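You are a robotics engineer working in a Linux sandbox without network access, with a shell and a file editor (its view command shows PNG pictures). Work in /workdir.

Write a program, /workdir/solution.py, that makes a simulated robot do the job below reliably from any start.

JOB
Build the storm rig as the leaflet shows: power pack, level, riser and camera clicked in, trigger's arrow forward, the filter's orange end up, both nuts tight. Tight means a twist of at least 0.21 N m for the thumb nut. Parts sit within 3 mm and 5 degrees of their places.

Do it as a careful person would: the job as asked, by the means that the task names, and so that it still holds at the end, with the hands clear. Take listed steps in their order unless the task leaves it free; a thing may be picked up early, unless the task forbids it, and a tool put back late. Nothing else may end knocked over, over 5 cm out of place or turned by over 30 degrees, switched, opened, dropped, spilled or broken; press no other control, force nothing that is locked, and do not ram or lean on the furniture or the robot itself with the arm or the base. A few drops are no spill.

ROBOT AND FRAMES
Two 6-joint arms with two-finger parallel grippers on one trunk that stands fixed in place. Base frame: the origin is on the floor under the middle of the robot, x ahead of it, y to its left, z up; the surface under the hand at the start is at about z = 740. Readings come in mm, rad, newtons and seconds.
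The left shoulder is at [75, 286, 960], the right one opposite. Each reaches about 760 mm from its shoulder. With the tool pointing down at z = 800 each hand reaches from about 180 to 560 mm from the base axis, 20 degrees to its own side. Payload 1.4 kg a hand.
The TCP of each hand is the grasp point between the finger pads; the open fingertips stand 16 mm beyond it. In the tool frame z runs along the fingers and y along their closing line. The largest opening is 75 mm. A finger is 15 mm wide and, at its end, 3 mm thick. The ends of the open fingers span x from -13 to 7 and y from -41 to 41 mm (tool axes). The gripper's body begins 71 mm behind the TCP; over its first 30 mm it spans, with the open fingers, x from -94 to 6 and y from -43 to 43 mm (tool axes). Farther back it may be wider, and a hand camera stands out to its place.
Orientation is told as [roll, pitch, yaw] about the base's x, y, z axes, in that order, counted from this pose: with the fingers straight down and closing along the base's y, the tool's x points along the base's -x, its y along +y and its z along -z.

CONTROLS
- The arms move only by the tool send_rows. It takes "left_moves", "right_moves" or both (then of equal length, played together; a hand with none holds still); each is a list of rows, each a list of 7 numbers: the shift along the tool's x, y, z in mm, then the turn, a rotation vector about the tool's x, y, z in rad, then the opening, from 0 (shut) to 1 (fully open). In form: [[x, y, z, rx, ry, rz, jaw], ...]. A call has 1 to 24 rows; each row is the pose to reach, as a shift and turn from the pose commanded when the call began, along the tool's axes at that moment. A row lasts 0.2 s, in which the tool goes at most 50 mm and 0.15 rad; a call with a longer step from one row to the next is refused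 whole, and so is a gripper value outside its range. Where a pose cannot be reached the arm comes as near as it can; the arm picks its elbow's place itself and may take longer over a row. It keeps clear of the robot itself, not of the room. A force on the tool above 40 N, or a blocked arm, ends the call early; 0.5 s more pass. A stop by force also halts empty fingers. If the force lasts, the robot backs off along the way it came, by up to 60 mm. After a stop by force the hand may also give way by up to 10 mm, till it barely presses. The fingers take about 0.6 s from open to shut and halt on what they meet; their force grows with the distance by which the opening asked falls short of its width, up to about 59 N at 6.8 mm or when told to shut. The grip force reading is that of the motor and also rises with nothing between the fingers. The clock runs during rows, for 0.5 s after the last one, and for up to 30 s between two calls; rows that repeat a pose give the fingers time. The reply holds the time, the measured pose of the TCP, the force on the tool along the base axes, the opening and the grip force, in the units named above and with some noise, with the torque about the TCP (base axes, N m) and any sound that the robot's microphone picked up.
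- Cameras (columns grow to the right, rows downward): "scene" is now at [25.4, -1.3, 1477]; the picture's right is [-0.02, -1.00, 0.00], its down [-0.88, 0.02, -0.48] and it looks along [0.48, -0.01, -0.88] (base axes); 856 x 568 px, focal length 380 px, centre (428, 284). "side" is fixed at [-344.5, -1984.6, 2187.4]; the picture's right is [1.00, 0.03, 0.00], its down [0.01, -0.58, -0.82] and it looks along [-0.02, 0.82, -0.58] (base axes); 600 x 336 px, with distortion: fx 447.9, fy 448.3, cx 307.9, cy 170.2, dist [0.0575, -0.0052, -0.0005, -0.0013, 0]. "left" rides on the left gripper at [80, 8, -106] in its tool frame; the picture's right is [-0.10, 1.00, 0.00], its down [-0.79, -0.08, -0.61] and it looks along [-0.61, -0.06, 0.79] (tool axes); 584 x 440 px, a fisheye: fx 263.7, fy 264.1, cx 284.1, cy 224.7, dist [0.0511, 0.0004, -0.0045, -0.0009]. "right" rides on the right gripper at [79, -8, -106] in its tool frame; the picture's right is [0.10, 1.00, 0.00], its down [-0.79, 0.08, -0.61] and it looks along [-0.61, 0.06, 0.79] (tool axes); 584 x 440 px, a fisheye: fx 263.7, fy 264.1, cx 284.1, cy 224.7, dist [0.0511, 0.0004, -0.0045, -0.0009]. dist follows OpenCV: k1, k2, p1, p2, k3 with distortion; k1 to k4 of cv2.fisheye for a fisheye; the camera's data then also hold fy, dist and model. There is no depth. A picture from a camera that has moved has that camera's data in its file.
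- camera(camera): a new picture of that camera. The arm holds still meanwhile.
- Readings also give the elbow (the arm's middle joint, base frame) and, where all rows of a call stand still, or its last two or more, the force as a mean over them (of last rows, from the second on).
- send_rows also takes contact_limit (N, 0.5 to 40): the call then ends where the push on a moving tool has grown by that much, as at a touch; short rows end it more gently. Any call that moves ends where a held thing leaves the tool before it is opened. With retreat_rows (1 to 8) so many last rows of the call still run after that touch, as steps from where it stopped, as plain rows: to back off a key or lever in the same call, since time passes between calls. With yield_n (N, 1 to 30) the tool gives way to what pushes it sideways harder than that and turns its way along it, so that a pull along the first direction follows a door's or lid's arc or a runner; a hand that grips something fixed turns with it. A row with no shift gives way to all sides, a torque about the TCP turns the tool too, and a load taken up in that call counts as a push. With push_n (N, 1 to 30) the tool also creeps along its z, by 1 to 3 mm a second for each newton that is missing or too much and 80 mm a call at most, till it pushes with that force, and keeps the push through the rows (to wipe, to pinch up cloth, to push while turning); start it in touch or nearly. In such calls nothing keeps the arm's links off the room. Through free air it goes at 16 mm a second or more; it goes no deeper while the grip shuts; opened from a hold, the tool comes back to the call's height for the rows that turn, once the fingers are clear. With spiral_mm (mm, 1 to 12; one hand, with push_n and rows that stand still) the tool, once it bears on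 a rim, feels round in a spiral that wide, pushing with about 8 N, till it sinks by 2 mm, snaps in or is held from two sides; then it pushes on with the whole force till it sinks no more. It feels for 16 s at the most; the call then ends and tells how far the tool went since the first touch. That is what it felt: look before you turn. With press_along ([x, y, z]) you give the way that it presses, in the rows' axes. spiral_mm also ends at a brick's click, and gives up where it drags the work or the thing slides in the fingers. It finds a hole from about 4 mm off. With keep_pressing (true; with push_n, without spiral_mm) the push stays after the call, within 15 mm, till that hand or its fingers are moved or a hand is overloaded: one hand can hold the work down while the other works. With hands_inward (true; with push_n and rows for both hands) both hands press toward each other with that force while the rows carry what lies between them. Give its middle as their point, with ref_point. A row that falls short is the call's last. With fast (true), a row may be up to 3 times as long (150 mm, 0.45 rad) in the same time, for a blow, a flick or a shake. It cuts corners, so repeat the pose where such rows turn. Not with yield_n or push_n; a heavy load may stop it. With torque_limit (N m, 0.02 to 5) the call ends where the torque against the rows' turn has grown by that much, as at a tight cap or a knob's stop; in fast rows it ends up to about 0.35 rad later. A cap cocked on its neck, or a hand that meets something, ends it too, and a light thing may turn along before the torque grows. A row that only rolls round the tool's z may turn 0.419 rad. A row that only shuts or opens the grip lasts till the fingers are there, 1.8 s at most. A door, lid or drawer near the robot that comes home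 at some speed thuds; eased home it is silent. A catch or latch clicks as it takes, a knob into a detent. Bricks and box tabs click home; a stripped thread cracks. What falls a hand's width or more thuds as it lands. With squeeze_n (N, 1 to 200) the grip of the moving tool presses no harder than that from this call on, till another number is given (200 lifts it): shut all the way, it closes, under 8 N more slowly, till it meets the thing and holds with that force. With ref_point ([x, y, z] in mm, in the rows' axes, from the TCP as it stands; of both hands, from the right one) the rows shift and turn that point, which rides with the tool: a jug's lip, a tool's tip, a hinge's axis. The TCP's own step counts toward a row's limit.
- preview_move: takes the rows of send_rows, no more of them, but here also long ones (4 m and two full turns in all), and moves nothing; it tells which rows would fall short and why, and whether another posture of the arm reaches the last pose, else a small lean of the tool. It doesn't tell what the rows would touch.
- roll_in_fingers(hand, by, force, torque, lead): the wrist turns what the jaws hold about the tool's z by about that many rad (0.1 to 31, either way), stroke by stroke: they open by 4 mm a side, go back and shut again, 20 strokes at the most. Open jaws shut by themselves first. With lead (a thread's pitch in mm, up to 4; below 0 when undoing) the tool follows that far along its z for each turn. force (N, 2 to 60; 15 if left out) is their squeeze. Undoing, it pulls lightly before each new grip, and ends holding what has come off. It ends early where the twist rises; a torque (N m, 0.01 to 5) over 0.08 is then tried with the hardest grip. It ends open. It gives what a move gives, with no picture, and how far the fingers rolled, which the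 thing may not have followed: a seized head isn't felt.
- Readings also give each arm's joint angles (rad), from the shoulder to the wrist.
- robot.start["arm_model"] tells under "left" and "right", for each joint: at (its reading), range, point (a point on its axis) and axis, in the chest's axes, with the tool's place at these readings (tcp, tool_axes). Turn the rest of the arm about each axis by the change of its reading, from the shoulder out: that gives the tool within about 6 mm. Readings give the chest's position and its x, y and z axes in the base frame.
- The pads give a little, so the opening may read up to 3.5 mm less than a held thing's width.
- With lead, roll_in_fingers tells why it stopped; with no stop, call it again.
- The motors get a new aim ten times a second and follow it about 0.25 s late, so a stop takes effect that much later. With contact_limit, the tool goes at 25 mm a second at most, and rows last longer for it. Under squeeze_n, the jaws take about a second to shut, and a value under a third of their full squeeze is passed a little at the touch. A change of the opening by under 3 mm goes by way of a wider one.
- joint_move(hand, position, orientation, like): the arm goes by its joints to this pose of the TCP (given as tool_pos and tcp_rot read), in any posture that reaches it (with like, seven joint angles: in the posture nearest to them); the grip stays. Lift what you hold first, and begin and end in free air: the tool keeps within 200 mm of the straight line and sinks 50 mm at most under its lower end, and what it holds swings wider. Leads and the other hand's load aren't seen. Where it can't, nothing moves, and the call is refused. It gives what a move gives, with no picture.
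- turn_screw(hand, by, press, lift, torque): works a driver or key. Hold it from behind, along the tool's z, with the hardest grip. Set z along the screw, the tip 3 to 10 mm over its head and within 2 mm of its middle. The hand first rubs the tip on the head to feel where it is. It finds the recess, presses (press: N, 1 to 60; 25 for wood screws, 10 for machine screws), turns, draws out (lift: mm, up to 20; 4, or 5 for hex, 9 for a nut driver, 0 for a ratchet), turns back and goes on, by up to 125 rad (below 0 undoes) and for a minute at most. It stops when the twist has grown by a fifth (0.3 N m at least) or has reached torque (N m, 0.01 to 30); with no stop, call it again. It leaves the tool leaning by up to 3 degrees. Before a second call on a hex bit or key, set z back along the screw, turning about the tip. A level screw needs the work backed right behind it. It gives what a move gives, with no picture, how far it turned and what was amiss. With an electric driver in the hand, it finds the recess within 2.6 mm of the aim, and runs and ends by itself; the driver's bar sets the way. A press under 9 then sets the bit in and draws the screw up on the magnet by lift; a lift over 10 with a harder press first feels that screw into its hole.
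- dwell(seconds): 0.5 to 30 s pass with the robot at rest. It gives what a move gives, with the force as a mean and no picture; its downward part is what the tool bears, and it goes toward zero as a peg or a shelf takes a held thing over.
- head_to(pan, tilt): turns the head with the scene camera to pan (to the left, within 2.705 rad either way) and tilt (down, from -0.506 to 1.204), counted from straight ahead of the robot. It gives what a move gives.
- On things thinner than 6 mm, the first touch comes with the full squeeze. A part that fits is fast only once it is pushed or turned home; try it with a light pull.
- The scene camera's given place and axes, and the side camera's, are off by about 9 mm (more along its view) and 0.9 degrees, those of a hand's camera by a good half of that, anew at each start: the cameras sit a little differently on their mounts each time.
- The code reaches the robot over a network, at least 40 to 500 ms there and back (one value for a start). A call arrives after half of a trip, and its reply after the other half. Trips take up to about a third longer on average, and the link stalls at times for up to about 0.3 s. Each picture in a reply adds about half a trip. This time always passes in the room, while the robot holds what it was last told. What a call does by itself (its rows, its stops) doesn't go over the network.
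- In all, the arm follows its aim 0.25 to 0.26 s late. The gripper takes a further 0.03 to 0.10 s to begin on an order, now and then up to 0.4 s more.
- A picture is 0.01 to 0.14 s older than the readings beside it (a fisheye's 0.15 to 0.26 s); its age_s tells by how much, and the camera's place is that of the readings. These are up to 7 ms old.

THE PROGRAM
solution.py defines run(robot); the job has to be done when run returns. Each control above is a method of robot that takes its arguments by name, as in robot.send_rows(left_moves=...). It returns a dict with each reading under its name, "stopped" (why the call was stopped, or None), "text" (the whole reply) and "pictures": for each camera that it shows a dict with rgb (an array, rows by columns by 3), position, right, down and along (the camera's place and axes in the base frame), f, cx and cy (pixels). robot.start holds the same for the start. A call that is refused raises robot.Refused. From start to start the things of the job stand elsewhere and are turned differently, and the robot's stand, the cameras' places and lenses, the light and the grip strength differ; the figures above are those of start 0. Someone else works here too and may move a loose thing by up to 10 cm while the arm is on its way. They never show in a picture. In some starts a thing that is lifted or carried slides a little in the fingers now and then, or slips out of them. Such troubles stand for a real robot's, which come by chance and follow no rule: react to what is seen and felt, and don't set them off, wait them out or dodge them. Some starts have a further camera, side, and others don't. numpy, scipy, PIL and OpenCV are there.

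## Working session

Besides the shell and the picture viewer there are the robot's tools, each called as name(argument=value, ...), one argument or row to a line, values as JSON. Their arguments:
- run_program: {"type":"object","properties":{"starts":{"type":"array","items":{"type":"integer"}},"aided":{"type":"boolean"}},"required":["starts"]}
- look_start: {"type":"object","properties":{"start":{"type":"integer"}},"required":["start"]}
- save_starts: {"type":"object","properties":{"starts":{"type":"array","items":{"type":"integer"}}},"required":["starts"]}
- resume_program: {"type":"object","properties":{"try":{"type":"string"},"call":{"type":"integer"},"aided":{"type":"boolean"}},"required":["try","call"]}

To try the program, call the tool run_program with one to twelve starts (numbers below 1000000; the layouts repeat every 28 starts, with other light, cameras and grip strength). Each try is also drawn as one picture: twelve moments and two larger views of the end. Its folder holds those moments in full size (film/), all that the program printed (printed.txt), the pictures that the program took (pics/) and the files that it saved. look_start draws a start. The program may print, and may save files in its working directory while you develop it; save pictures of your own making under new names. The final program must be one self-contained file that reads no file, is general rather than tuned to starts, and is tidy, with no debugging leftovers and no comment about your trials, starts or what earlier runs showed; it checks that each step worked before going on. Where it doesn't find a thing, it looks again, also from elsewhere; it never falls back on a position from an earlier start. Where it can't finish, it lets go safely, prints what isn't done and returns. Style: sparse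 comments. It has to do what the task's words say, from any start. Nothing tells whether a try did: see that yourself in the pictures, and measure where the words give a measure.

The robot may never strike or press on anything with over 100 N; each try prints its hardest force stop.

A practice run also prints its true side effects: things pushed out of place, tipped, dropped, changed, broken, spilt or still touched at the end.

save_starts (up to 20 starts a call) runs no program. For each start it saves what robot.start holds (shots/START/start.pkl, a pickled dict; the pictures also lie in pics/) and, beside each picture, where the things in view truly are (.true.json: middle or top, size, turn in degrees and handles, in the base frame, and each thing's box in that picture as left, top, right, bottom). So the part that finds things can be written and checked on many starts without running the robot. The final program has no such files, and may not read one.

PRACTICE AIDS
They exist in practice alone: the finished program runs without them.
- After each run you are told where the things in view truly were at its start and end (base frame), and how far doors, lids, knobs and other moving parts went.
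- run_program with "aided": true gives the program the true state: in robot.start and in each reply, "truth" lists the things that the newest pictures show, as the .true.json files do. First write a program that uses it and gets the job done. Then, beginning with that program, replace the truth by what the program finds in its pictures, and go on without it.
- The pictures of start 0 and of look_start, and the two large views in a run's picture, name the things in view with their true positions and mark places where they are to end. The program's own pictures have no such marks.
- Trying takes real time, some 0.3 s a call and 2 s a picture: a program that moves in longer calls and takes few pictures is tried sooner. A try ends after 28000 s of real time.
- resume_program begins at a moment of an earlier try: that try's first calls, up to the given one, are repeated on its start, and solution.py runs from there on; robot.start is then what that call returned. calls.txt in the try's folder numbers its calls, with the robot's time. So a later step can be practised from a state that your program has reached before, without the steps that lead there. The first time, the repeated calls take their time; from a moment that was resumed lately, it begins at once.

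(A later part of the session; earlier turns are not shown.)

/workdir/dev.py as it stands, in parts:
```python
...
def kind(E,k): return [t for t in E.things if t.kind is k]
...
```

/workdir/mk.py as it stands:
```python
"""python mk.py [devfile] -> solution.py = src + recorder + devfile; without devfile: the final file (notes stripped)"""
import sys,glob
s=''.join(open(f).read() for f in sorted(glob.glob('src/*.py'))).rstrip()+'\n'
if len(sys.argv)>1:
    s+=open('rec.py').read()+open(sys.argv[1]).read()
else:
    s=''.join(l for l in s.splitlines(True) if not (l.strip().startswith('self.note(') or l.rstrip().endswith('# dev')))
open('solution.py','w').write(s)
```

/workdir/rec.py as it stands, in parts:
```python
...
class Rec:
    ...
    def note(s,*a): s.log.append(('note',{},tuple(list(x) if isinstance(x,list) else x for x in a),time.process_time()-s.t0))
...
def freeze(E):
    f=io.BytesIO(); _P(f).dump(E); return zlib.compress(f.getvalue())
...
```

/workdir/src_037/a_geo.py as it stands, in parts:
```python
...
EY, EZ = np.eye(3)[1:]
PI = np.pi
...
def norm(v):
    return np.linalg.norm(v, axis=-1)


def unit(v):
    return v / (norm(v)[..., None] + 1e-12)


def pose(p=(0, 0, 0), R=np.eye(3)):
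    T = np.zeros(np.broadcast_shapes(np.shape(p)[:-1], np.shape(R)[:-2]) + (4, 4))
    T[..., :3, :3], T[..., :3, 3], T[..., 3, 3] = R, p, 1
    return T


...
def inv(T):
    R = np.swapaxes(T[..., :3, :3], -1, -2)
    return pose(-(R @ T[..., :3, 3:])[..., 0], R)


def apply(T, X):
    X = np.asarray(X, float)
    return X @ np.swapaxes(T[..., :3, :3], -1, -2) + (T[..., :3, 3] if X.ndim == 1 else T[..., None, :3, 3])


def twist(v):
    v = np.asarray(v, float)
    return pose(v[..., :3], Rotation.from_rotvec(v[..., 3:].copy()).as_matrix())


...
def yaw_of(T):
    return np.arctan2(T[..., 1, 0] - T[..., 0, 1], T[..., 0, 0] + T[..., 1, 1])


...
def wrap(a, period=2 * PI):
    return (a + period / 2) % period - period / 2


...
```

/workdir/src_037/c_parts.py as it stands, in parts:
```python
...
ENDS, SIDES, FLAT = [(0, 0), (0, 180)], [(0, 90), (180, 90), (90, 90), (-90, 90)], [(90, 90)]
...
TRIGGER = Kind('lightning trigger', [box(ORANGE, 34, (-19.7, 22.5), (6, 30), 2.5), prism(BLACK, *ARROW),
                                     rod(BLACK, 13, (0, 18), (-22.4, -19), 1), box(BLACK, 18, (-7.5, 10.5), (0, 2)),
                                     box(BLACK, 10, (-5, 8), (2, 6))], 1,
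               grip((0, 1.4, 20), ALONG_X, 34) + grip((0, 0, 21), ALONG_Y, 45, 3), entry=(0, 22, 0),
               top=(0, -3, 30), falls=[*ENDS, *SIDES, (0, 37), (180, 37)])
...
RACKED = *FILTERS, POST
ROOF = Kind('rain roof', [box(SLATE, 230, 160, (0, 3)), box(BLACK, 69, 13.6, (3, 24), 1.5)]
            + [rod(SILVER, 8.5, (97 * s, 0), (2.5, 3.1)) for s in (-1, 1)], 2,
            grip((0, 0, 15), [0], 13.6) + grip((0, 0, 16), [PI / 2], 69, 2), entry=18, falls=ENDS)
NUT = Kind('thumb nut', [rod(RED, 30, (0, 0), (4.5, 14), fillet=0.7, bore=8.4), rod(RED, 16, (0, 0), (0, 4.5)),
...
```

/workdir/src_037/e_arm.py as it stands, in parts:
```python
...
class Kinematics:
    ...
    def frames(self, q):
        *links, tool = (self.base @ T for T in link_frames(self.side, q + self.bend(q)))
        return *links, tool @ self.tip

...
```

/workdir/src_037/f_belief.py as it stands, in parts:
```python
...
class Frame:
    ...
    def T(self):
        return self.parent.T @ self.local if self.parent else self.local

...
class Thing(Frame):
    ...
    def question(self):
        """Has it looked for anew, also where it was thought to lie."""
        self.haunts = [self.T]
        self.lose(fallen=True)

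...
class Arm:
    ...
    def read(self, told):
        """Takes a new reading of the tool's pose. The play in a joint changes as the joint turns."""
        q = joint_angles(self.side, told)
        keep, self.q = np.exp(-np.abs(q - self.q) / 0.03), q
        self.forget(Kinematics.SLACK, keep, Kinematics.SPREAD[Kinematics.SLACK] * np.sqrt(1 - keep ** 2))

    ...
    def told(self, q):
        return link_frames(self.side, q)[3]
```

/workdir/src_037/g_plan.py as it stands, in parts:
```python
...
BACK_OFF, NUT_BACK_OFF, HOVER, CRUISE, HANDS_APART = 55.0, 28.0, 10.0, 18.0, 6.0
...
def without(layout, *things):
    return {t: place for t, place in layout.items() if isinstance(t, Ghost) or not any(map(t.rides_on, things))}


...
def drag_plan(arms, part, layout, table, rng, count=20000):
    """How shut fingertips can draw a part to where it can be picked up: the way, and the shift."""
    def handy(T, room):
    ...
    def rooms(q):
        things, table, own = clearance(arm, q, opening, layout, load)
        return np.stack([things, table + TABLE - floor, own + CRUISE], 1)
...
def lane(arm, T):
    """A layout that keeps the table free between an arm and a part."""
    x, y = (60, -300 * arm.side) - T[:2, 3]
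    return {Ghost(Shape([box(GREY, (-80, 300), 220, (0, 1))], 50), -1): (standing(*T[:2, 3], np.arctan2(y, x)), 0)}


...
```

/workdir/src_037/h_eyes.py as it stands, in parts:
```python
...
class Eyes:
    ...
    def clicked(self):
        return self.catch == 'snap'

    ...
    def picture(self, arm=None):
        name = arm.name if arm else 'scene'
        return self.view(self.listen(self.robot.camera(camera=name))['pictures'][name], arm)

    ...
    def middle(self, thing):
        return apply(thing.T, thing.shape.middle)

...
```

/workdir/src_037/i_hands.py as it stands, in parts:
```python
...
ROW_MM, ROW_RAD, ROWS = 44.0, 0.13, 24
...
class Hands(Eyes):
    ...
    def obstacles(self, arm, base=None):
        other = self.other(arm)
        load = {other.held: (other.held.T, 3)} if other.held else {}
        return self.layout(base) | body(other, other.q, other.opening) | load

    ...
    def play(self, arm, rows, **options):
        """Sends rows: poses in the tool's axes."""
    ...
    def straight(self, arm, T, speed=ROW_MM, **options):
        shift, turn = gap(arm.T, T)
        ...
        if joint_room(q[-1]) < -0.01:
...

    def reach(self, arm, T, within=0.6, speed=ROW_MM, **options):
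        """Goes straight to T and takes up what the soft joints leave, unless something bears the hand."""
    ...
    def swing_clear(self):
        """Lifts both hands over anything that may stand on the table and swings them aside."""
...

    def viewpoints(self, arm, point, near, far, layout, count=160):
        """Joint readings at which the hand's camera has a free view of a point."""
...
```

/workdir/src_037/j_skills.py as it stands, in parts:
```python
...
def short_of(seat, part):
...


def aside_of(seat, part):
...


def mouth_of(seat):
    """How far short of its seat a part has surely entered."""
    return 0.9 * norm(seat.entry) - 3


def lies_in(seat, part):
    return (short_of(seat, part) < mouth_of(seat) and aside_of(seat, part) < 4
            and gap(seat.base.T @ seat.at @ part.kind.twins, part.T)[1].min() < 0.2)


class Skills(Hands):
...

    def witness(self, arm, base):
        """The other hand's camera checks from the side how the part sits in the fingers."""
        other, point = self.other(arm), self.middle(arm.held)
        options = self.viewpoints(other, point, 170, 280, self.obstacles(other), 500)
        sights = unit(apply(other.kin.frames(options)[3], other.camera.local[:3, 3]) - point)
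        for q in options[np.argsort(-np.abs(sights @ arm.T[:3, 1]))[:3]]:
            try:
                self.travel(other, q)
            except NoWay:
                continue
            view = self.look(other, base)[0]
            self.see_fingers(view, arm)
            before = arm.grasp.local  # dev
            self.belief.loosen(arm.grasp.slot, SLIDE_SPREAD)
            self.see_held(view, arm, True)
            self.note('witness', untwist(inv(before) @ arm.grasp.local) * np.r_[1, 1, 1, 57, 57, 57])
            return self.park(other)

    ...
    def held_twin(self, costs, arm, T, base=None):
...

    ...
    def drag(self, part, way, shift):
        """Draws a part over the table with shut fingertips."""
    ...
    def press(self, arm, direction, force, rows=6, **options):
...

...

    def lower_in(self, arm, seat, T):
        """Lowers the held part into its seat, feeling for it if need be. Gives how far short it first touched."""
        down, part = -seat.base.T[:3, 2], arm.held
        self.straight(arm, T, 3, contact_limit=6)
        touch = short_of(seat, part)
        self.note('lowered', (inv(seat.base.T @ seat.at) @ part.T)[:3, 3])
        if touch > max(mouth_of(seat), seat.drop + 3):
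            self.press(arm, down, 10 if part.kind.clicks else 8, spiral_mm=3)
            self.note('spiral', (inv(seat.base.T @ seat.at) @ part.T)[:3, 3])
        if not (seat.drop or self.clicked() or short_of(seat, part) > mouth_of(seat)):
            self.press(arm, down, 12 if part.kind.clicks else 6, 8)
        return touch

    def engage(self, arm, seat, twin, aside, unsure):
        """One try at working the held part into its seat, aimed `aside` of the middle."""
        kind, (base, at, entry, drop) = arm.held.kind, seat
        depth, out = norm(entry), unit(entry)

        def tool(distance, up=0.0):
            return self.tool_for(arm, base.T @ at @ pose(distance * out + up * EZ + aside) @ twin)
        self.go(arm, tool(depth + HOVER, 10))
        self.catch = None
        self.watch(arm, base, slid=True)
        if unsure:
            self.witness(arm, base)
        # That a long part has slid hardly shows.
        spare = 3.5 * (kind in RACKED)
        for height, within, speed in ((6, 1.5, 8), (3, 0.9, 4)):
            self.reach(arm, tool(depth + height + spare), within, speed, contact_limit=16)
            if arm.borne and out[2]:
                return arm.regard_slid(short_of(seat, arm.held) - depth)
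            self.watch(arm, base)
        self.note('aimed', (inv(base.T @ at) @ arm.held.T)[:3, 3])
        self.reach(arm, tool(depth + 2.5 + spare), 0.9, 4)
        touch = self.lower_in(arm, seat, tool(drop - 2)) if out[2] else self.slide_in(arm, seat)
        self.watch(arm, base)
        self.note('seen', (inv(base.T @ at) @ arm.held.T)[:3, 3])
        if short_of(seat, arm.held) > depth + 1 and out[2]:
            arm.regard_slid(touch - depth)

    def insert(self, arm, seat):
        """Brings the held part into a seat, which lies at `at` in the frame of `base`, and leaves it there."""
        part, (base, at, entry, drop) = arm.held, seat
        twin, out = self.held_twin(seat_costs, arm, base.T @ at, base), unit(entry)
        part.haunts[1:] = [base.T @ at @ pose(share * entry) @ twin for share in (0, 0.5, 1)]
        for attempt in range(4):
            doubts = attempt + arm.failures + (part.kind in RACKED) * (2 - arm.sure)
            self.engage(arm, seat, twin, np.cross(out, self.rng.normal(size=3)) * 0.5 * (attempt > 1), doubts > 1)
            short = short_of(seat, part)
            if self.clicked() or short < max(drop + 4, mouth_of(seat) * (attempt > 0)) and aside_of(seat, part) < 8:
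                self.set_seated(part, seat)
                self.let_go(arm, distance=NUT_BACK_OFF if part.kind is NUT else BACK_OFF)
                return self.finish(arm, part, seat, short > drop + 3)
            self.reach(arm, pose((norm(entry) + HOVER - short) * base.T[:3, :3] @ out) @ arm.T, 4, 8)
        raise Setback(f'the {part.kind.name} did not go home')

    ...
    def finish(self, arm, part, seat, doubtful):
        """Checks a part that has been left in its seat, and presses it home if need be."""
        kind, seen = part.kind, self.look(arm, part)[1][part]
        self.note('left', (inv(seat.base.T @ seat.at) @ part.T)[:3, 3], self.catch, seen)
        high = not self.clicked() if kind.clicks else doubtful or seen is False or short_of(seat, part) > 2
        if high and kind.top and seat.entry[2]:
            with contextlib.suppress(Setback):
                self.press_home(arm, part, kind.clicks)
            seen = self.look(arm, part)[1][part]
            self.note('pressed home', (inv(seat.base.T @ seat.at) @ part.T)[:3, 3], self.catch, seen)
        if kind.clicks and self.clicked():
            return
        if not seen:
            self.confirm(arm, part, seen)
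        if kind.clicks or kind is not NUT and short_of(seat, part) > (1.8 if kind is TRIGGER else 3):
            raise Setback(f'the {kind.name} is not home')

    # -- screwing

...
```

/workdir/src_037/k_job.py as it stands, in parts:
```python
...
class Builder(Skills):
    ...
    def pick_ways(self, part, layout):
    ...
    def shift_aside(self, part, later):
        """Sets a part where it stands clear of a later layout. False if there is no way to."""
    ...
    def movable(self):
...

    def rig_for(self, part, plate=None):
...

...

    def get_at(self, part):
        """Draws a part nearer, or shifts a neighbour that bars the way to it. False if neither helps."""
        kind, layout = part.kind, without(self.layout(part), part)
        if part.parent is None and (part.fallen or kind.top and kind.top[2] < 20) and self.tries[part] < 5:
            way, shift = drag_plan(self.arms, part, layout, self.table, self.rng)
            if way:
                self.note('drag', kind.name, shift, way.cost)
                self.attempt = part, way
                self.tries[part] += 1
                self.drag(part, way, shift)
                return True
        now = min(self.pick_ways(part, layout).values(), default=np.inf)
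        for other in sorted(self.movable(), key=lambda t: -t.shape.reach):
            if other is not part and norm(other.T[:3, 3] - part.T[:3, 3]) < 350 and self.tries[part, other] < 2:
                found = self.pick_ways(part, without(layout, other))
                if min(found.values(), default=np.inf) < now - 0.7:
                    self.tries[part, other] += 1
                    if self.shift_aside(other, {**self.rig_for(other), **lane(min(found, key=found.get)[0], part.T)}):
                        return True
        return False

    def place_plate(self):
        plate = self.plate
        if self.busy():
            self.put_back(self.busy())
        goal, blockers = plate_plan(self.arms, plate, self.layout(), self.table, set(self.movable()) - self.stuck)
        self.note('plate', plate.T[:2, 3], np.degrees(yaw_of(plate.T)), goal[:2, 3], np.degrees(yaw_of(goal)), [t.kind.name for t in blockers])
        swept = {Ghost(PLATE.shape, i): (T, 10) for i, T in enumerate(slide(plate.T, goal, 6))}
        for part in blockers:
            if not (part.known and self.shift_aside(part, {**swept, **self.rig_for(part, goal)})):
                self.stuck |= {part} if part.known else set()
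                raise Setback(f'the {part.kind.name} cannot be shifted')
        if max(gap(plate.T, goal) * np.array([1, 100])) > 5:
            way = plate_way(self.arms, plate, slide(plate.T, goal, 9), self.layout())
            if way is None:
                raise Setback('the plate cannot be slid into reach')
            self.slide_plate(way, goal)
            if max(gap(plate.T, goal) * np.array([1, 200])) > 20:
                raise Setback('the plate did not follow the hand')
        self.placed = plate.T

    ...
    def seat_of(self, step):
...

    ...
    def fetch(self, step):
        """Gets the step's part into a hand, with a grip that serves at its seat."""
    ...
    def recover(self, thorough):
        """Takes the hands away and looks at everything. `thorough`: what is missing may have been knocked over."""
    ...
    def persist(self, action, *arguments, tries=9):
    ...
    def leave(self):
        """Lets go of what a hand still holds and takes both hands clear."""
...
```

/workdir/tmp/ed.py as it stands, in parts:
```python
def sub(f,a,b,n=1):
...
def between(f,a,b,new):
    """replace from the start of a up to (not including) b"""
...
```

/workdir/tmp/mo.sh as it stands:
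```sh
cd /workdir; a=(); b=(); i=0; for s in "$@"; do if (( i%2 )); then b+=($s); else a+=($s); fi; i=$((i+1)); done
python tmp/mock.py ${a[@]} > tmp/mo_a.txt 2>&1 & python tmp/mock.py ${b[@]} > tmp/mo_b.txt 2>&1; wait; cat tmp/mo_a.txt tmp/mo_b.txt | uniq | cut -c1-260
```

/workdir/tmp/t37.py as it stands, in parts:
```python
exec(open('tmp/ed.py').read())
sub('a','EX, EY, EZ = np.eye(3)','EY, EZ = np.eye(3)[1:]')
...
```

View /workdir/tmp/m.png

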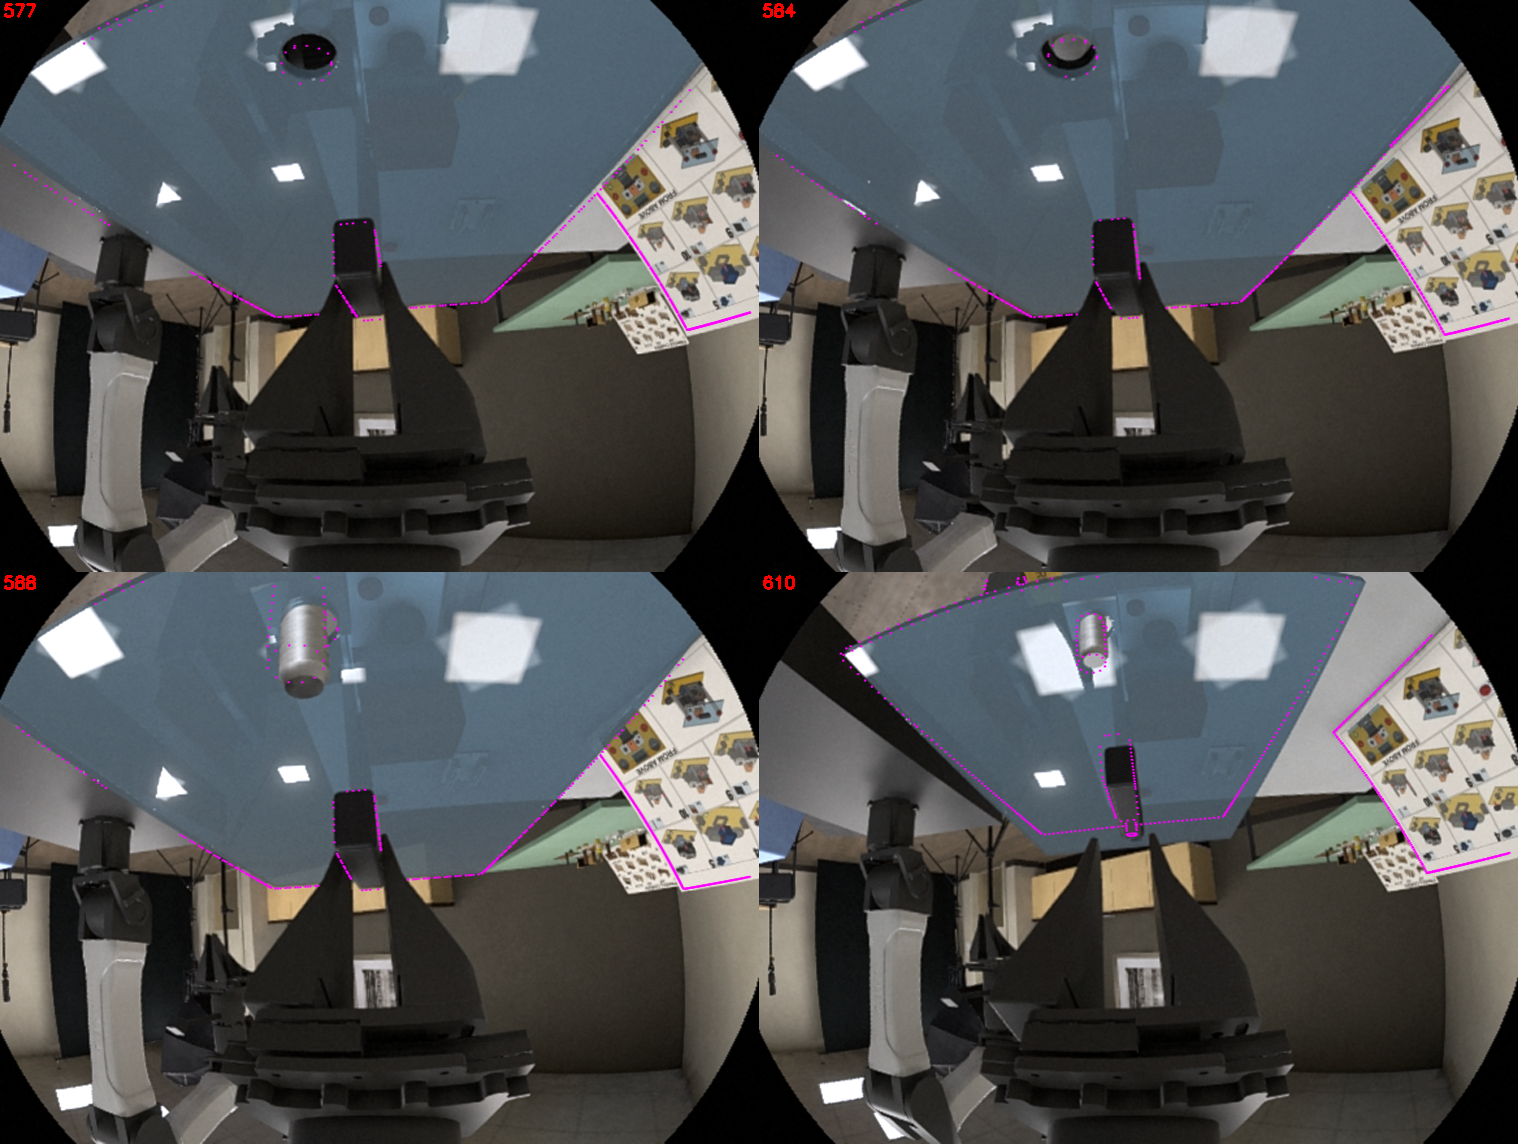

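```bash
cd /workdir && python show.py 037_start166 1 610 760 | cut -c1-200 | head -70; sed -n 215,433p src/h_eyes.py | grep -n "def decide" ; grep -n "def lose" -A22 src/f_belief.py; grep -n "def question" -A10 src/f_belief.py; grep -n "def regard_slid" -A10 src/f_belief.py;  grep -n "def seat_offsets" -A16 src/g_plan.py; grep -n "def drag_plan" -A45 src/g_plan.py
```

```text
== 037_start166
610 look !plat0.32/14 !roof0.59/120 !plat0.57/81 !roof0.59/78
610 left [0. 0. 0.] None False
615 look !plat0.38/2
615 confirm False 0.6
617 look plat0.57/1
617 confirm False 0.6
619 look plat0.46/2
619 confirm False 0.7
619 trace 
619 PRINT Setback: the rain roof is not in its seat.
621 survey !plat0.43/1 leaf0.89/17 nut0.92/3 nut0.93/1
625 look !plat0.06/0
625 guesses [358.6 -121.7 956. ] [(0.48, [356.0, -121.0, 956.0], 5), (0.48, [356.0, -121.0, 956.0], 5), (0.47, [356.0, -121.0, 957.0], 5)]
630 look !roof0.41/0 plat0.76/2
632 look roof0.70/0 plat0.74/2
632 decide rain roof [(0.02, 0), (0.52, 5), (0.47, 5), (0.47, 5), (0.47, 5), (0.47, 5), (0.47, 5), (0.47, 5), (0.47, 5), (0.47, 5), (0.47, 5)]
637 look !plat0.30/2 !roof0.69/167 !plat0.61/105 !roof0.68/117
637 left [0. 0. 0.] None False
642 look plat0.61/4
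642 confirm True 0.7
642 trace 
642 PRINT Setback: the rain roof is not home.
645 survey plat0.73/3 leaf0.89/17 nut0.92/2 nut0.93/1
645 step 12 rain roof right 31.0 0.6 False
648 look !plat0.39/10 !roof0.71/112 !plat0.70/78 !roof0.79/83
648 trace 
648 PRINT Setback: the rain roof does not stand as expected.
651 survey plat0.73/2 leaf0.89/17 nut0.92/3 nut0.93/1
651 step 12 rain roof right 21.0 2.1 False
654 look !plat0.33/3 !roof0.56/69 !plat0.58/43 !roof0.61/55
654 trace 
654 PRINT Setback: the rain roof does not stand as expected.
657 survey !plat0.43/1 leaf0.89/17 nut0.92/2 nut0.93/1
660 look !plat0.43/1
660 guesses [358.4 -121.7 956.3] [(0.81, [358.0, -122.0, 955.0], 5), (0.8, [356.0, -122.0, 956.0], 5), (0.77, [357.0, -124.0, 934.0], 175)]
664 look roof0.52/0 plat0.68/2
666 look roof0.79/0 plat0.72/2
666 decide rain roof [(0.71, 5), (0.65, 5), (0.01, 0), (0.66, 5), (0.62, 175), (0.04, 180), (0.62, 175), (0.05, 180), (0.66, 5), (0.65, 5), (0.01, 0), (0.66, 5), (0.62, 175), (0.05, 180), (0.3, 12), (
671 look !plat0.28/1 !roof0.67/156 !plat0.51/60 !roof0.66/98
671 left [0. 0. 0.] None False
676 look plat0.49/4
676 confirm False 0.7
680 look plat0.50/2
680 confirm False 0.3
682 look !plat0.41/12
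682 confirm False 0.8
682 trace 
682 PRINT Setback: the rain roof is not in its seat.
684 survey !plat0.41/1 leaf0.88/17 nut0.92/2 nut0.93/1
688 look !plat0.27/1
688 guesses [361.1 -122.4 951.6] [(0.25, [361.0, -123.0, 954.0], 2), (0.19, [390.0, -102.0, 913.0], 177), (0.18, [391.0, -79.0, 919.0], 11)]
690 look plat0.78/3 stan0.85/2 nut0.90/1
690 guesses [392.3 -325.9 740. ] [(0.0, [357.0, -123.0, 958.0], 6)]
693 look plat0.59/4
693 guesses [367. 5.8 740. ] [(0.14, [329.0, -13.0, 912.0], 2), (0.1, [354.0, 65.0, 761.0], 175), (0.05, [351.0, -82.0, 761.0], 3)]
696 look stan0.65/2
696 guesses [615.4 -319.3 740. ] [(0.0, [355.0, -122.0, 954.0], 1)]
698 look stan0.81/1 nut0.90/3
698 guesses [590.7 -15.4 740. ] [(0.0, [355.0, -122.0, 954.0], 1)]
701 look plat0.77/2
701 guesses [320. -136. 750.] [(0.0, [355.0, -122.0, 955.0], 4)]
706 look plat0.56/1 nut0.94/0
706 guesses [470. -136. 750.] [(0.13, [399.0, -76.0, 786.0], 179), (0.06, [482.0, -27.0, 751.0], 179), (0.0, [298.0, -89.0, 752.0], 2)]
710 look plat0.70/1
710 guesses [320. -286. 750.] [(0.13, [393.0, -174.0, 891.0], 180), (0.09, [471.0, -183.0, 891.0], 4), (0.08, [359.0, -122.0, 757.0], 175)]
713 look plat0.58/1 stan0.90/2
713 guesses [470. 14. 750.] [(0.0, [372.0, -109.0, 760.0], 3), (0.0, [350.0, -95.0, 763.0], 175), (0.0, [359.0, -121.0, 950.0], 12)]
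716 look plat0.71/3 stan0.60/2
716 guesses [470. -286. 750.] [(0.0, [375.0, -137.0, 761.0], 0), (0.0, [373.0, -139.0, 761.0], 178), (0.0, [358.0, -120.0, 957.0], 5)]
200:    def decide(self, thing, sights, guesses):
74:    def lose(self, fallen=False):
75-        self.reset(None, self.T, np.zeros(6))
76-        self.known, self.misses, self.front = False, 0, 0.0
77-        self.fallen = self.astray = self.fallen or fallen
78-
79-    def question(self):
80-        """Has it looked for anew, also where it was thought to lie."""
81-        self.haunts = [self.T]
82-        self.lose(fallen=True)
83-
84-    def shows_poorly(self):
85-        return self.fallen and self.setbacks.total() > 2
86-
87-    def doubt(self, base):
88-        """By how much its outside may lie off against another frame, in mm."""
89-        v = np.diag(self.belief.spread(self, base))
90-        return 1.5 * np.sqrt(v[:2].max() + (0 if self.kind.round else v[5] * self.shape.hi[:2].max() ** 2))
91-
92-
93-class Arm:
94-    def __init__(self, belief, name):
95-        self.belief, self.name, self.side = belief, name, 1 if name == 'right' else -1
96-        self.kin = Kinematics(self.side, Kinematics.MEAN)
79:    def question(self):
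80-        """Has it looked for anew, also where it was thought to lie."""
81-        self.haunts = [self.T]
82-        self.lose(fallen=True)
83-
84-    def shows_poorly(self):
85-        return self.fallen and self.setbacks.total() > 2
86-
87-    def doubt(self, base):
88-        """By how much its outside may lie off against another frame, in mm."""
89-        v = np.diag(self.belief.spread(self, base))
131:    def regard_slid(self, distance):
132-        """Takes it that the held part hangs so much lower than was thought."""
133-        self.grasp.local = pose(-distance * EZ @ self.T[:3, :3]) @ self.grasp.local
134-
135-    def holds(self):
136-        width = self.grip.width
137-        return max(width - (4.5 if self.grip.fine else 7), 0.35) < self.opening < width + (2.5 if self.grip.fine else 8)
138-
139-    def told(self, q):
140-        return link_frames(self.side, q)[3]
141-
86:def seat_offsets(kind):
87-    start = kind.entry + HOVER * unit(kind.entry)
88-    return np.array([kind.drop * EZ, (kind.drop * EZ + start) / 2, start, start + 10 * EZ])
89-
90-
91-def pick_costs(arm, grip, kind, T, layout, margin=1.0):
92-    return grip_costs(arm, grip, kind, T, layout, lift_offsets(kind) @ T[:3, :3], 9.0, margin)
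93-
94-
95-def seat_costs(arm, grip, kind, T, layout, margin=1.0):
96-    back = NUT_BACK_OFF if kind is NUT else BACK_OFF
97-    return grip_costs(arm, grip, kind, T, layout, seat_offsets(kind), 4.0, margin, back)
98-
99-
100-def feasible(costs):
101-    return {key: cost for key, cost in costs.items() if np.isfinite(cost)}
102-
373:def drag_plan(arms, part, layout, table, rng, count=20000):
374-    """How shut fingertips can draw a part to where it can be picked up: the way, and the shift."""
375-    def handy(T, room):
376-        if not part.fallen:
377-            return np.isfinite(pick_cost(arms, kind, T, layout))
378-        if kind in FILTERS:
379-            flat = levelled(min(T @ kind.twins @ inv(kind.rests[0]), key=lean_of)) @ kind.rests[0]
380-            return bool(flush_ways(arms, kind, flat, padded(layout, 7)))
381-        x, y, _ = apply(T, kind.shape.middle)
382-        return rooms[-1] > room and 250 < np.hypot(x - 60, abs(y) - 300) < 440
383-
384-    kind, T, outline = part.kind, part.T, footprint(part.shape, part.T)
385-    X = apply(T, kind.shape.skin)
386-    top = X[(X[:, 2] - 0.08 * norm(X - X.mean(0))).argmax()] if part.fallen else apply(T, kind.top)
387-    top = np.maximum(top, (-np.inf, -np.inf, TABLE + 6))
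388-    heading, lean, roll = rng.uniform((-PI, 0, -PI), (PI, 1.15, PI), (count, 3)).T
389-    tools = inv(T) @ backed(pose(top) @ spin(2, heading) @ spin(1, lean) @ TOOL_DOWN @ spin(2, roll), FINGER[0, 0])
390-    hooks = sorted((cost + lean[i], k, i)
391-                   for k, arm in enumerate(arms) for i, cost in zip(*roomy(arm, T @ tools, 0, layout)))
392-    for room, length, bearing in grid([35, 18], [50, 80, 120, 160, 220], np.arange(0, 6.2, 0.3)) if hooks else ():
393-        shifts = np.outer(np.arange(0, length + 1, 10), [np.cos(bearing), np.sin(bearing), 0])
394-        path, swept = pose(shifts) @ T, outline + shifts[:, None]
395-        rooms = flat_distances(layout, swept).min(1)
396-        inside = np.minimum(swept[-1, :, :2] - np.maximum(table[0], (195, -1000)), table[1] - swept[-1, :, :2]).min()
397-        if inside > 5 and (rooms >= np.minimum(8, rooms[0] + 0.15 * norm(shifts))).all() and handy(path[-1], room):
398-            for cost, k, i in hooks[:30]:
399-                poses = np.concatenate([path, raised(path[[0, -1]], 25)]) @ tools[i]
400-                if len(roomy(arms[k], poses, 0, layout)[0]) == len(poses):
401-                    return Way(cost, arms[k], Grip(tools[i], 0, False, cost)), shifts[-1]
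402-    return None, None
403-
404-
405-def joint_line(arm, a, b, step=9.0):
406-    ends = arm.told(np.array([a, b]))
407-    length = norm(ends[0, :3, 3] - ends[1, :3, 3]) + 150 * norm(b - a)
408-    return np.linspace(a, b, int(length / step) + 2)
409-
410-
411-def waypoints(arm, ends, count, rng):
412-    """Joint readings through which a way between two ends may lead."""
413-    A, B = arm.kin.frames(ends)[3]
414-    lifted = [raised(backed(T, back), height)
415-              for T in (A, B) for back, height in ((0, 12), (0, 30), (0, 70), (0, 130), (50, 0), (90, 40))]
416-    mixed = ends[0] + rng.uniform(-0.15, 1.15, (count, 1)) * (ends[1] - ends[0])
417-    level = arm.kin.frames(mixed)[3]
418-    level[:, :2, 3] += rng.normal(size=(count, 2)) * 50
```

```bash
cd /workdir && cat tmp/ed.py && cat > tmp/e1.py <<'EOF'
exec(open('tmp/ed.py').read())
sub('j','''def mouth_of(seat):
    """How far short of its seat a part has surely entered."""
    return 0.9 * norm(seat.entry) - 3
''','''def mouth_of(seat, part):
    """How far short of its seat a part has surely entered. The roof may hang halfway, on one stud."""
    return 5.0 if part.kind is ROOF else 0.9 * norm(seat.entry) - 3
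''')
sub('j','return (short_of(seat, part) < mouth_of(seat) and','return (short_of(seat, part) < mouth_of(seat, part) and')
between('j','    def witness(self, arm, base):','        for q in options[np.argsort(-np.abs(sights','''    def witness(self, arm, base):
        """The other hand's camera checks how the part is held: from the side, or the roof and the rig from above."""
        other, point, wide = self.other(arm), self.middle(arm.held), arm.held.kind is ROOF
        point, span = (point - 70 * EZ, (270, 400)) if wide else (point, (170, 280))
        options = self.viewpoints(other, point, *span, self.obstacles(other), 500)
        sights = unit(apply(other.kin.frames(options)[3], other.camera.local[:3, 3]) - point)
        merits = np.abs(sights @ arm.T[:3, 1]) - 6 * wide * np.abs(sights[:, 2] - 0.7)
''')
sub('j','for q in options[np.argsort(-np.abs(sights @ arm.T[:3, 1]))[:3]]:','for q in options[np.argsort(-merits)[:3]]:')
between('j','    def lower_in(self, arm, seat, T):','    def engage(','''    def stir(self, arm, seat):
        """Circles the held roof on its studs. The posts lean along for some millimetres before anything slides."""
        share = np.linspace(0, 1, ROWS + 1)[1:, None]
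        loop = np.minimum(1, 8 * np.minimum(share, 1 - share)) * np.c_[np.sin(10 * share), np.cos(10 * share)]
        for radius in (5, 8, 11, 14):
            if short_of(seat, arm.held) < mouth_of(seat, arm.held):
                return
            axes = seat.base.T[:3, :3].T @ arm.told(arm.q)[:3, :3]
            centre = -0.7 * (inv(seat.base.T @ seat.at) @ arm.held.T)[:2, 3] * np.minimum(1, 8 * share)
            self.play(arm, pose((centre + radius * loop) @ axes[:2]), push_n=3, press_along=(-axes[2]).tolist())
            self.note('wiggle', (inv(seat.base.T @ seat.at) @ arm.held.T)[:3, 3], radius)

    def lower_in(self, arm, seat, T):
        """Lowers the held part into its seat, feeling for it if need be. Gives how far short it first touched."""
        down, part = -seat.base.T[:3, 2], arm.held
        self.straight(arm, T, 3, contact_limit=6)
        touch = short_of(seat, part)
        self.note('lowered', (inv(seat.base.T @ seat.at) @ part.T)[:3, 3])
        if part.kind is ROOF:
            self.stir(arm, seat)
        elif touch > max(mouth_of(seat, part), seat.drop + 3):
            self.press(arm, down, 10 if part.kind.clicks else 8, spiral_mm=3)
            self.note('spiral', (inv(seat.base.T @ seat.at) @ part.T)[:3, 3])
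        if not (seat.drop or self.clicked() or short_of(seat, part) > mouth_of(seat, part)):
            self.press(arm, down, 12 if part.kind.clicks else 6, 8)
        return touch

''')
sub('j','''            doubts = attempt + arm.failures + (part.kind in RACKED) * (2 - arm.sure)
''','''            doubts = attempt + arm.failures + (part.kind in RACKED) * (2 - arm.sure) + 2 * (part.kind is ROOF)
''')
sub('j','''            short = short_of(seat, part)
            if self.clicked() or short < max(drop + 4, mouth_of(seat) * (attempt > 0)) and aside_of(seat, part) < 8:
''','''            short, enough = short_of(seat, part), max(drop + 4, mouth_of(seat, part) * (attempt > 0))
            if self.clicked() or short < enough and aside_of(seat, part) < 8:
''')
sub('j','''(1.8 if kind is TRIGGER else 3):
''','''(1.8 if kind is TRIGGER else 3):
            if kind is ROOF:
                part.question()
''')
sub('c','69, 2), entry=18, falls=ENDS)','69, 2), entry=18, lift=22, falls=ENDS)')
between('k','    def get_at(self, part):','    def place_plate(self):','''    def draw_nearer(self, part):
        if part.parent is not None or not (part.fallen or part.kind.top) or self.tries[part] > 4:
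            return False
        way, shift = drag_plan(self.arms, part, without(self.layout(part), part), self.table, self.rng)
        if way:
            self.note('drag', part.kind.name, shift, way.cost)
            self.attempt = part, way
            self.tries[part] += 1
            self.drag(part, way, shift)
        return way is not None

    def clear_way_to(self, part):
        layout = without(self.layout(part), part)
        now = min(self.pick_ways(part, layout).values(), default=np.inf)
        for other in sorted(self.movable(), key=lambda t: -t.shape.reach):
            if other is not part and norm(other.T[:3, 3] - part.T[:3, 3]) < 350 and self.tries[part, other] < 2:
                found = self.pick_ways(part, without(layout, other))
                if min(found.values(), default=np.inf) < now - 0.7:
                    self.tries[part, other] += 1
                    if self.shift_aside(other, {**self.rig_for(other), **lane(min(found, key=found.get)[0], part.T)}):
                        return True
        return False

    def get_at(self, part):
        """Draws a part nearer or shifts what bars the way to it; the latter first if the part might tip."""
        remedies = [self.draw_nearer, self.clear_way_to]
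        tall = not part.fallen and part.shape.hi[2] > 20
        return any(remedy(part) for remedy in (remedies[::-1] if tall else remedies))

''')
sub('g','''        if inside > 5 and (rooms >= np.minimum(8, rooms[0] + 0.15 * norm(shifts))).all() and handy(path[-1], room):
''','''        if (inside > 5 and (rooms >= np.minimum(8, rooms[0] + 0.15 * norm(shifts))).all()
                and all(handy(end, room) for end in path[[-1, -4] if room > 30 else [-1]])):
''')
EOF
python tmp/e1.py && grep -n "mouth_of\|def lift_offsets" -A1 src/*.py | head -40; cat tmp/x_drop.py | head -40; python tmp/lint.py
```

```text
def sub(f,a,b,n=1):
    f=[x for x in __import__('glob').glob('/workdir/src/'+f+'*')][0] if len(f)==1 else f
    s=open(f).read(); assert s.count(a)>=1,(f,a); open(f,'w').write(s.replace(a,b) if n==0 else s.replace(a,b,n))
def between(f,a,b,new):
    """replace from the start of a up to (not including) b"""
    f=[x for x in __import__('glob').glob('/workdir/src/'+f+'*')][0] if len(f)==1 else f
    s=open(f).read(); i=s.index(a); j=s.index(b,i+len(a)) if b else len(s); open(f,'w').write(s[:i]+new+s[j:])
src/g_plan.py:82:def lift_offsets(kind):
src/g_plan.py-83-    return np.outer([0, 0.5, 1], (kind.lift + HOVER) * EZ)
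--
src/j_skills.py:19:def mouth_of(seat, part):
src/j_skills.py-20-    """How far short of its seat a part has surely entered. The roof may hang halfway, on one stud."""
--
src/j_skills.py:25:    return (short_of(seat, part) < mouth_of(seat, part) and aside_of(seat, part) < 4
src/j_skills.py-26-            and gap(seat.base.T @ seat.at @ part.kind.twins, part.T)[1].min() < 0.2)
--
src/j_skills.py:297:            if short_of(seat, arm.held) < mouth_of(seat, arm.held):
src/j_skills.py-298-                return
--
src/j_skills.py:312:        elif touch > max(mouth_of(seat, part), seat.drop + 3):
src/j_skills.py-313-            self.press(arm, down, 10 if part.kind.clicks else 8, spiral_mm=3)
--
src/j_skills.py:315:        if not (seat.drop or self.clicked() or short_of(seat, part) > mouth_of(seat, part)):
src/j_skills.py-316-            self.press(arm, down, 12 if part.kind.clicks else 6, 8)
--
src/j_skills.py:354:            short, enough = short_of(seat, part), max(drop + 4, mouth_of(seat, part) * (attempt > 0))
src/j_skills.py-355-            if self.clicked() or short < enough and aside_of(seat, part) < 8:
CASE={}; GONE=set()
_cand0,_sw0=Builder.candidates,Builder.seat_ways
Builder.candidates=lambda s,step:[p for p in [CASE['part']] if p.known]
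Builder.seat_ways=lambda s,step,part:{(a,g):g.cost+(a.name!=CASE['arm']) for a in s.arms for g in usable_grips(part.kind) if g.fine and g.cost<2}
def truth(R,E,part,tag):
    ts=[t for t in R.last.get('truth',[]) if t['name']==part.kind.name]; c=E.middle(part)
    t=min(ts,key=lambda t:norm(np.array(t['centre'])-c),default=None)
    R.note(tag,part.known,c,round(np.degrees(lean_of(part.T))),t and (t['centre'],t['tilt'],t['yaw']))
_ret0=Builder.retrieve
def _ret(s,part):
    if part in GONE: return
    _ret0(s,part)
    if isinstance(s.robot,Rec): truth(s.robot,s,part,'RETRIEVED')
Builder.retrieve=_ret
def regain(E,step):
    for _ in range(9):
        arm=E.busy()
        if arm is None: E.take_for(step)
        elif arm.grip.fine and arm.failures<3:
            E.note('FINE'); return E.put_back(arm)
        elif arm.failures>1: E.put_back(arm)
        else: E.regrip(arm,step)
    raise Setback('no fine grip')
def drop(E,R,part,rng):
    kind=part.kind; found=E.pick_ways(part,without(E.layout(part),part)); arm,g=min(found,key=found.get); E.pick(part,Way(0,arm,g)); g=E.actual_grip(arm)
    spots,room=free_spots(kind,np.eye(4),E.layout(),E.table,E.rng,600)
    for S,rm in zip(spots,room):
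        if rm<25+kind.shape.reach*.4 or S[0,3]<E.table[0,0]+70 or S[0,3]>520: continue
        H=S@twist(np.r_[0,0,0,rng.normal(size=2)*.55,0]); H=raised(H,TABLE-apply(H,kind.shape.skin)[:,2].min()+rng.uniform(35,100))
        c=pick_costs(arm,g,kind,H,E.layout())
        if np.isfinite(c.min()): break
    else: R.note('NOSPOT'); return E.put_back(arm)
    H=H@kind.twins[c.argmin()]; E.go(arm,E.tool_for(arm,H)); R.note('DROP',kind.name,E.middle(part))
    try: E.set_jaw(arm,75)
    except Setback: pass
def main(R):
    E=Builder(R); E.swing_clear(); E.persist(E.tour)
    v=int(abs(R.start['left_tool_pos'][0])*10); rng=np.random.default_rng(v)
    order=[FILTERS[v%2],*(lambda K:[K[i] for i in rng.permutation(len(K))[:3]])([LEVEL,PACK,WEIGHT,RISER,CAMERA,TRIGGER,HOLDER,POST,ROOF,NUT])]
    for kind in order:
undefined traceback in persist
arity passed.add((a, b))
unused: []
long lines: 4 164
```

```bash
cd /workdir && cat > tmp/x_roof.py <<'EOF'
def tr(R,tag):
    T={t['name']:t for t in R.last.get('truth',[])}
    R.note('TRUTH',tag,*[(n[-4:],T[n]['centre'],T[n]['yaw'],T[n].get('tilt')) for n in ('rain roof','ground plate') if n in T])
def trials(E,R):
    seat=E.seat_of(12); rng=np.random.default_rng(int(abs(R.start['left_tool_pos'][0])*10))
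    for k,(yaw,off,wit) in enumerate([(0,0,True),(1.5,2,True),(-2.5,3,False),(0,4,False),(3.5,1,False)]):
        try:
            arm=E.fetch(12); part=arm.held; a=rng.uniform(0,2*PI)
            s=seat._replace(at=seat.at@twist([off*np.cos(a),off*np.sin(a),0,0,0,np.radians(yaw)]))
            twin=E.held_twin(seat_costs,arm,seat.base.T@seat.at,seat.base)
            R.note('TRIAL',k,yaw,off,arm.name)
            E.engage(arm,s,twin,0*EZ,wit); short=short_of(s,part)
            E.picture(); tr(R,'after'); R.note('RESULT',k,round(short,1))
            E.reach(arm,pose((18+HOVER-short)*EZ)@arm.T,4,8)
        except Setback as e:
            print(f'Setback: {e}'); E.recover(True)
_wit0=Skills.witness
def _wit(s,arm,base):
    y=lambda:np.degrees(wrap(yaw_of(arm.held.T)-yaw_of(base.T),PI)); p=lambda:(inv(base.T)@arm.held.T)[:3,3]
    a,pa=y(),p(); _wit0(s,arm,base)
    if arm.held.kind is ROOF: s.note('WIT',round(a,2),round(y(),2),p()-pa); tr(s.robot,'wit')
Skills.witness=_wit
def main(R):
    E=Builder(R); E.swing_clear(); E.persist(E.tour); E.persist(E.place_plate)
    for step in (10,11): E.persist(E.do_step,step,tries=4)
    E.note('mark',12,R.n,freeze(E)); trials(E,R)
    E.persist(E.do_step,12,tries=3); E.leave(); R.note('END')
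EOF
python mk.py tmp/x_roof.py && python -c "import solution"; cat tmp/mo2.sh
```

```text
cd /workdir; bash tmp/mo.sh "$@" | sed -E 's/(lev|pac|wei|ris|cam|tri|hol|fil|pos|roo|nut):[lr][0-9]+ //g' | cut -c1-220
```

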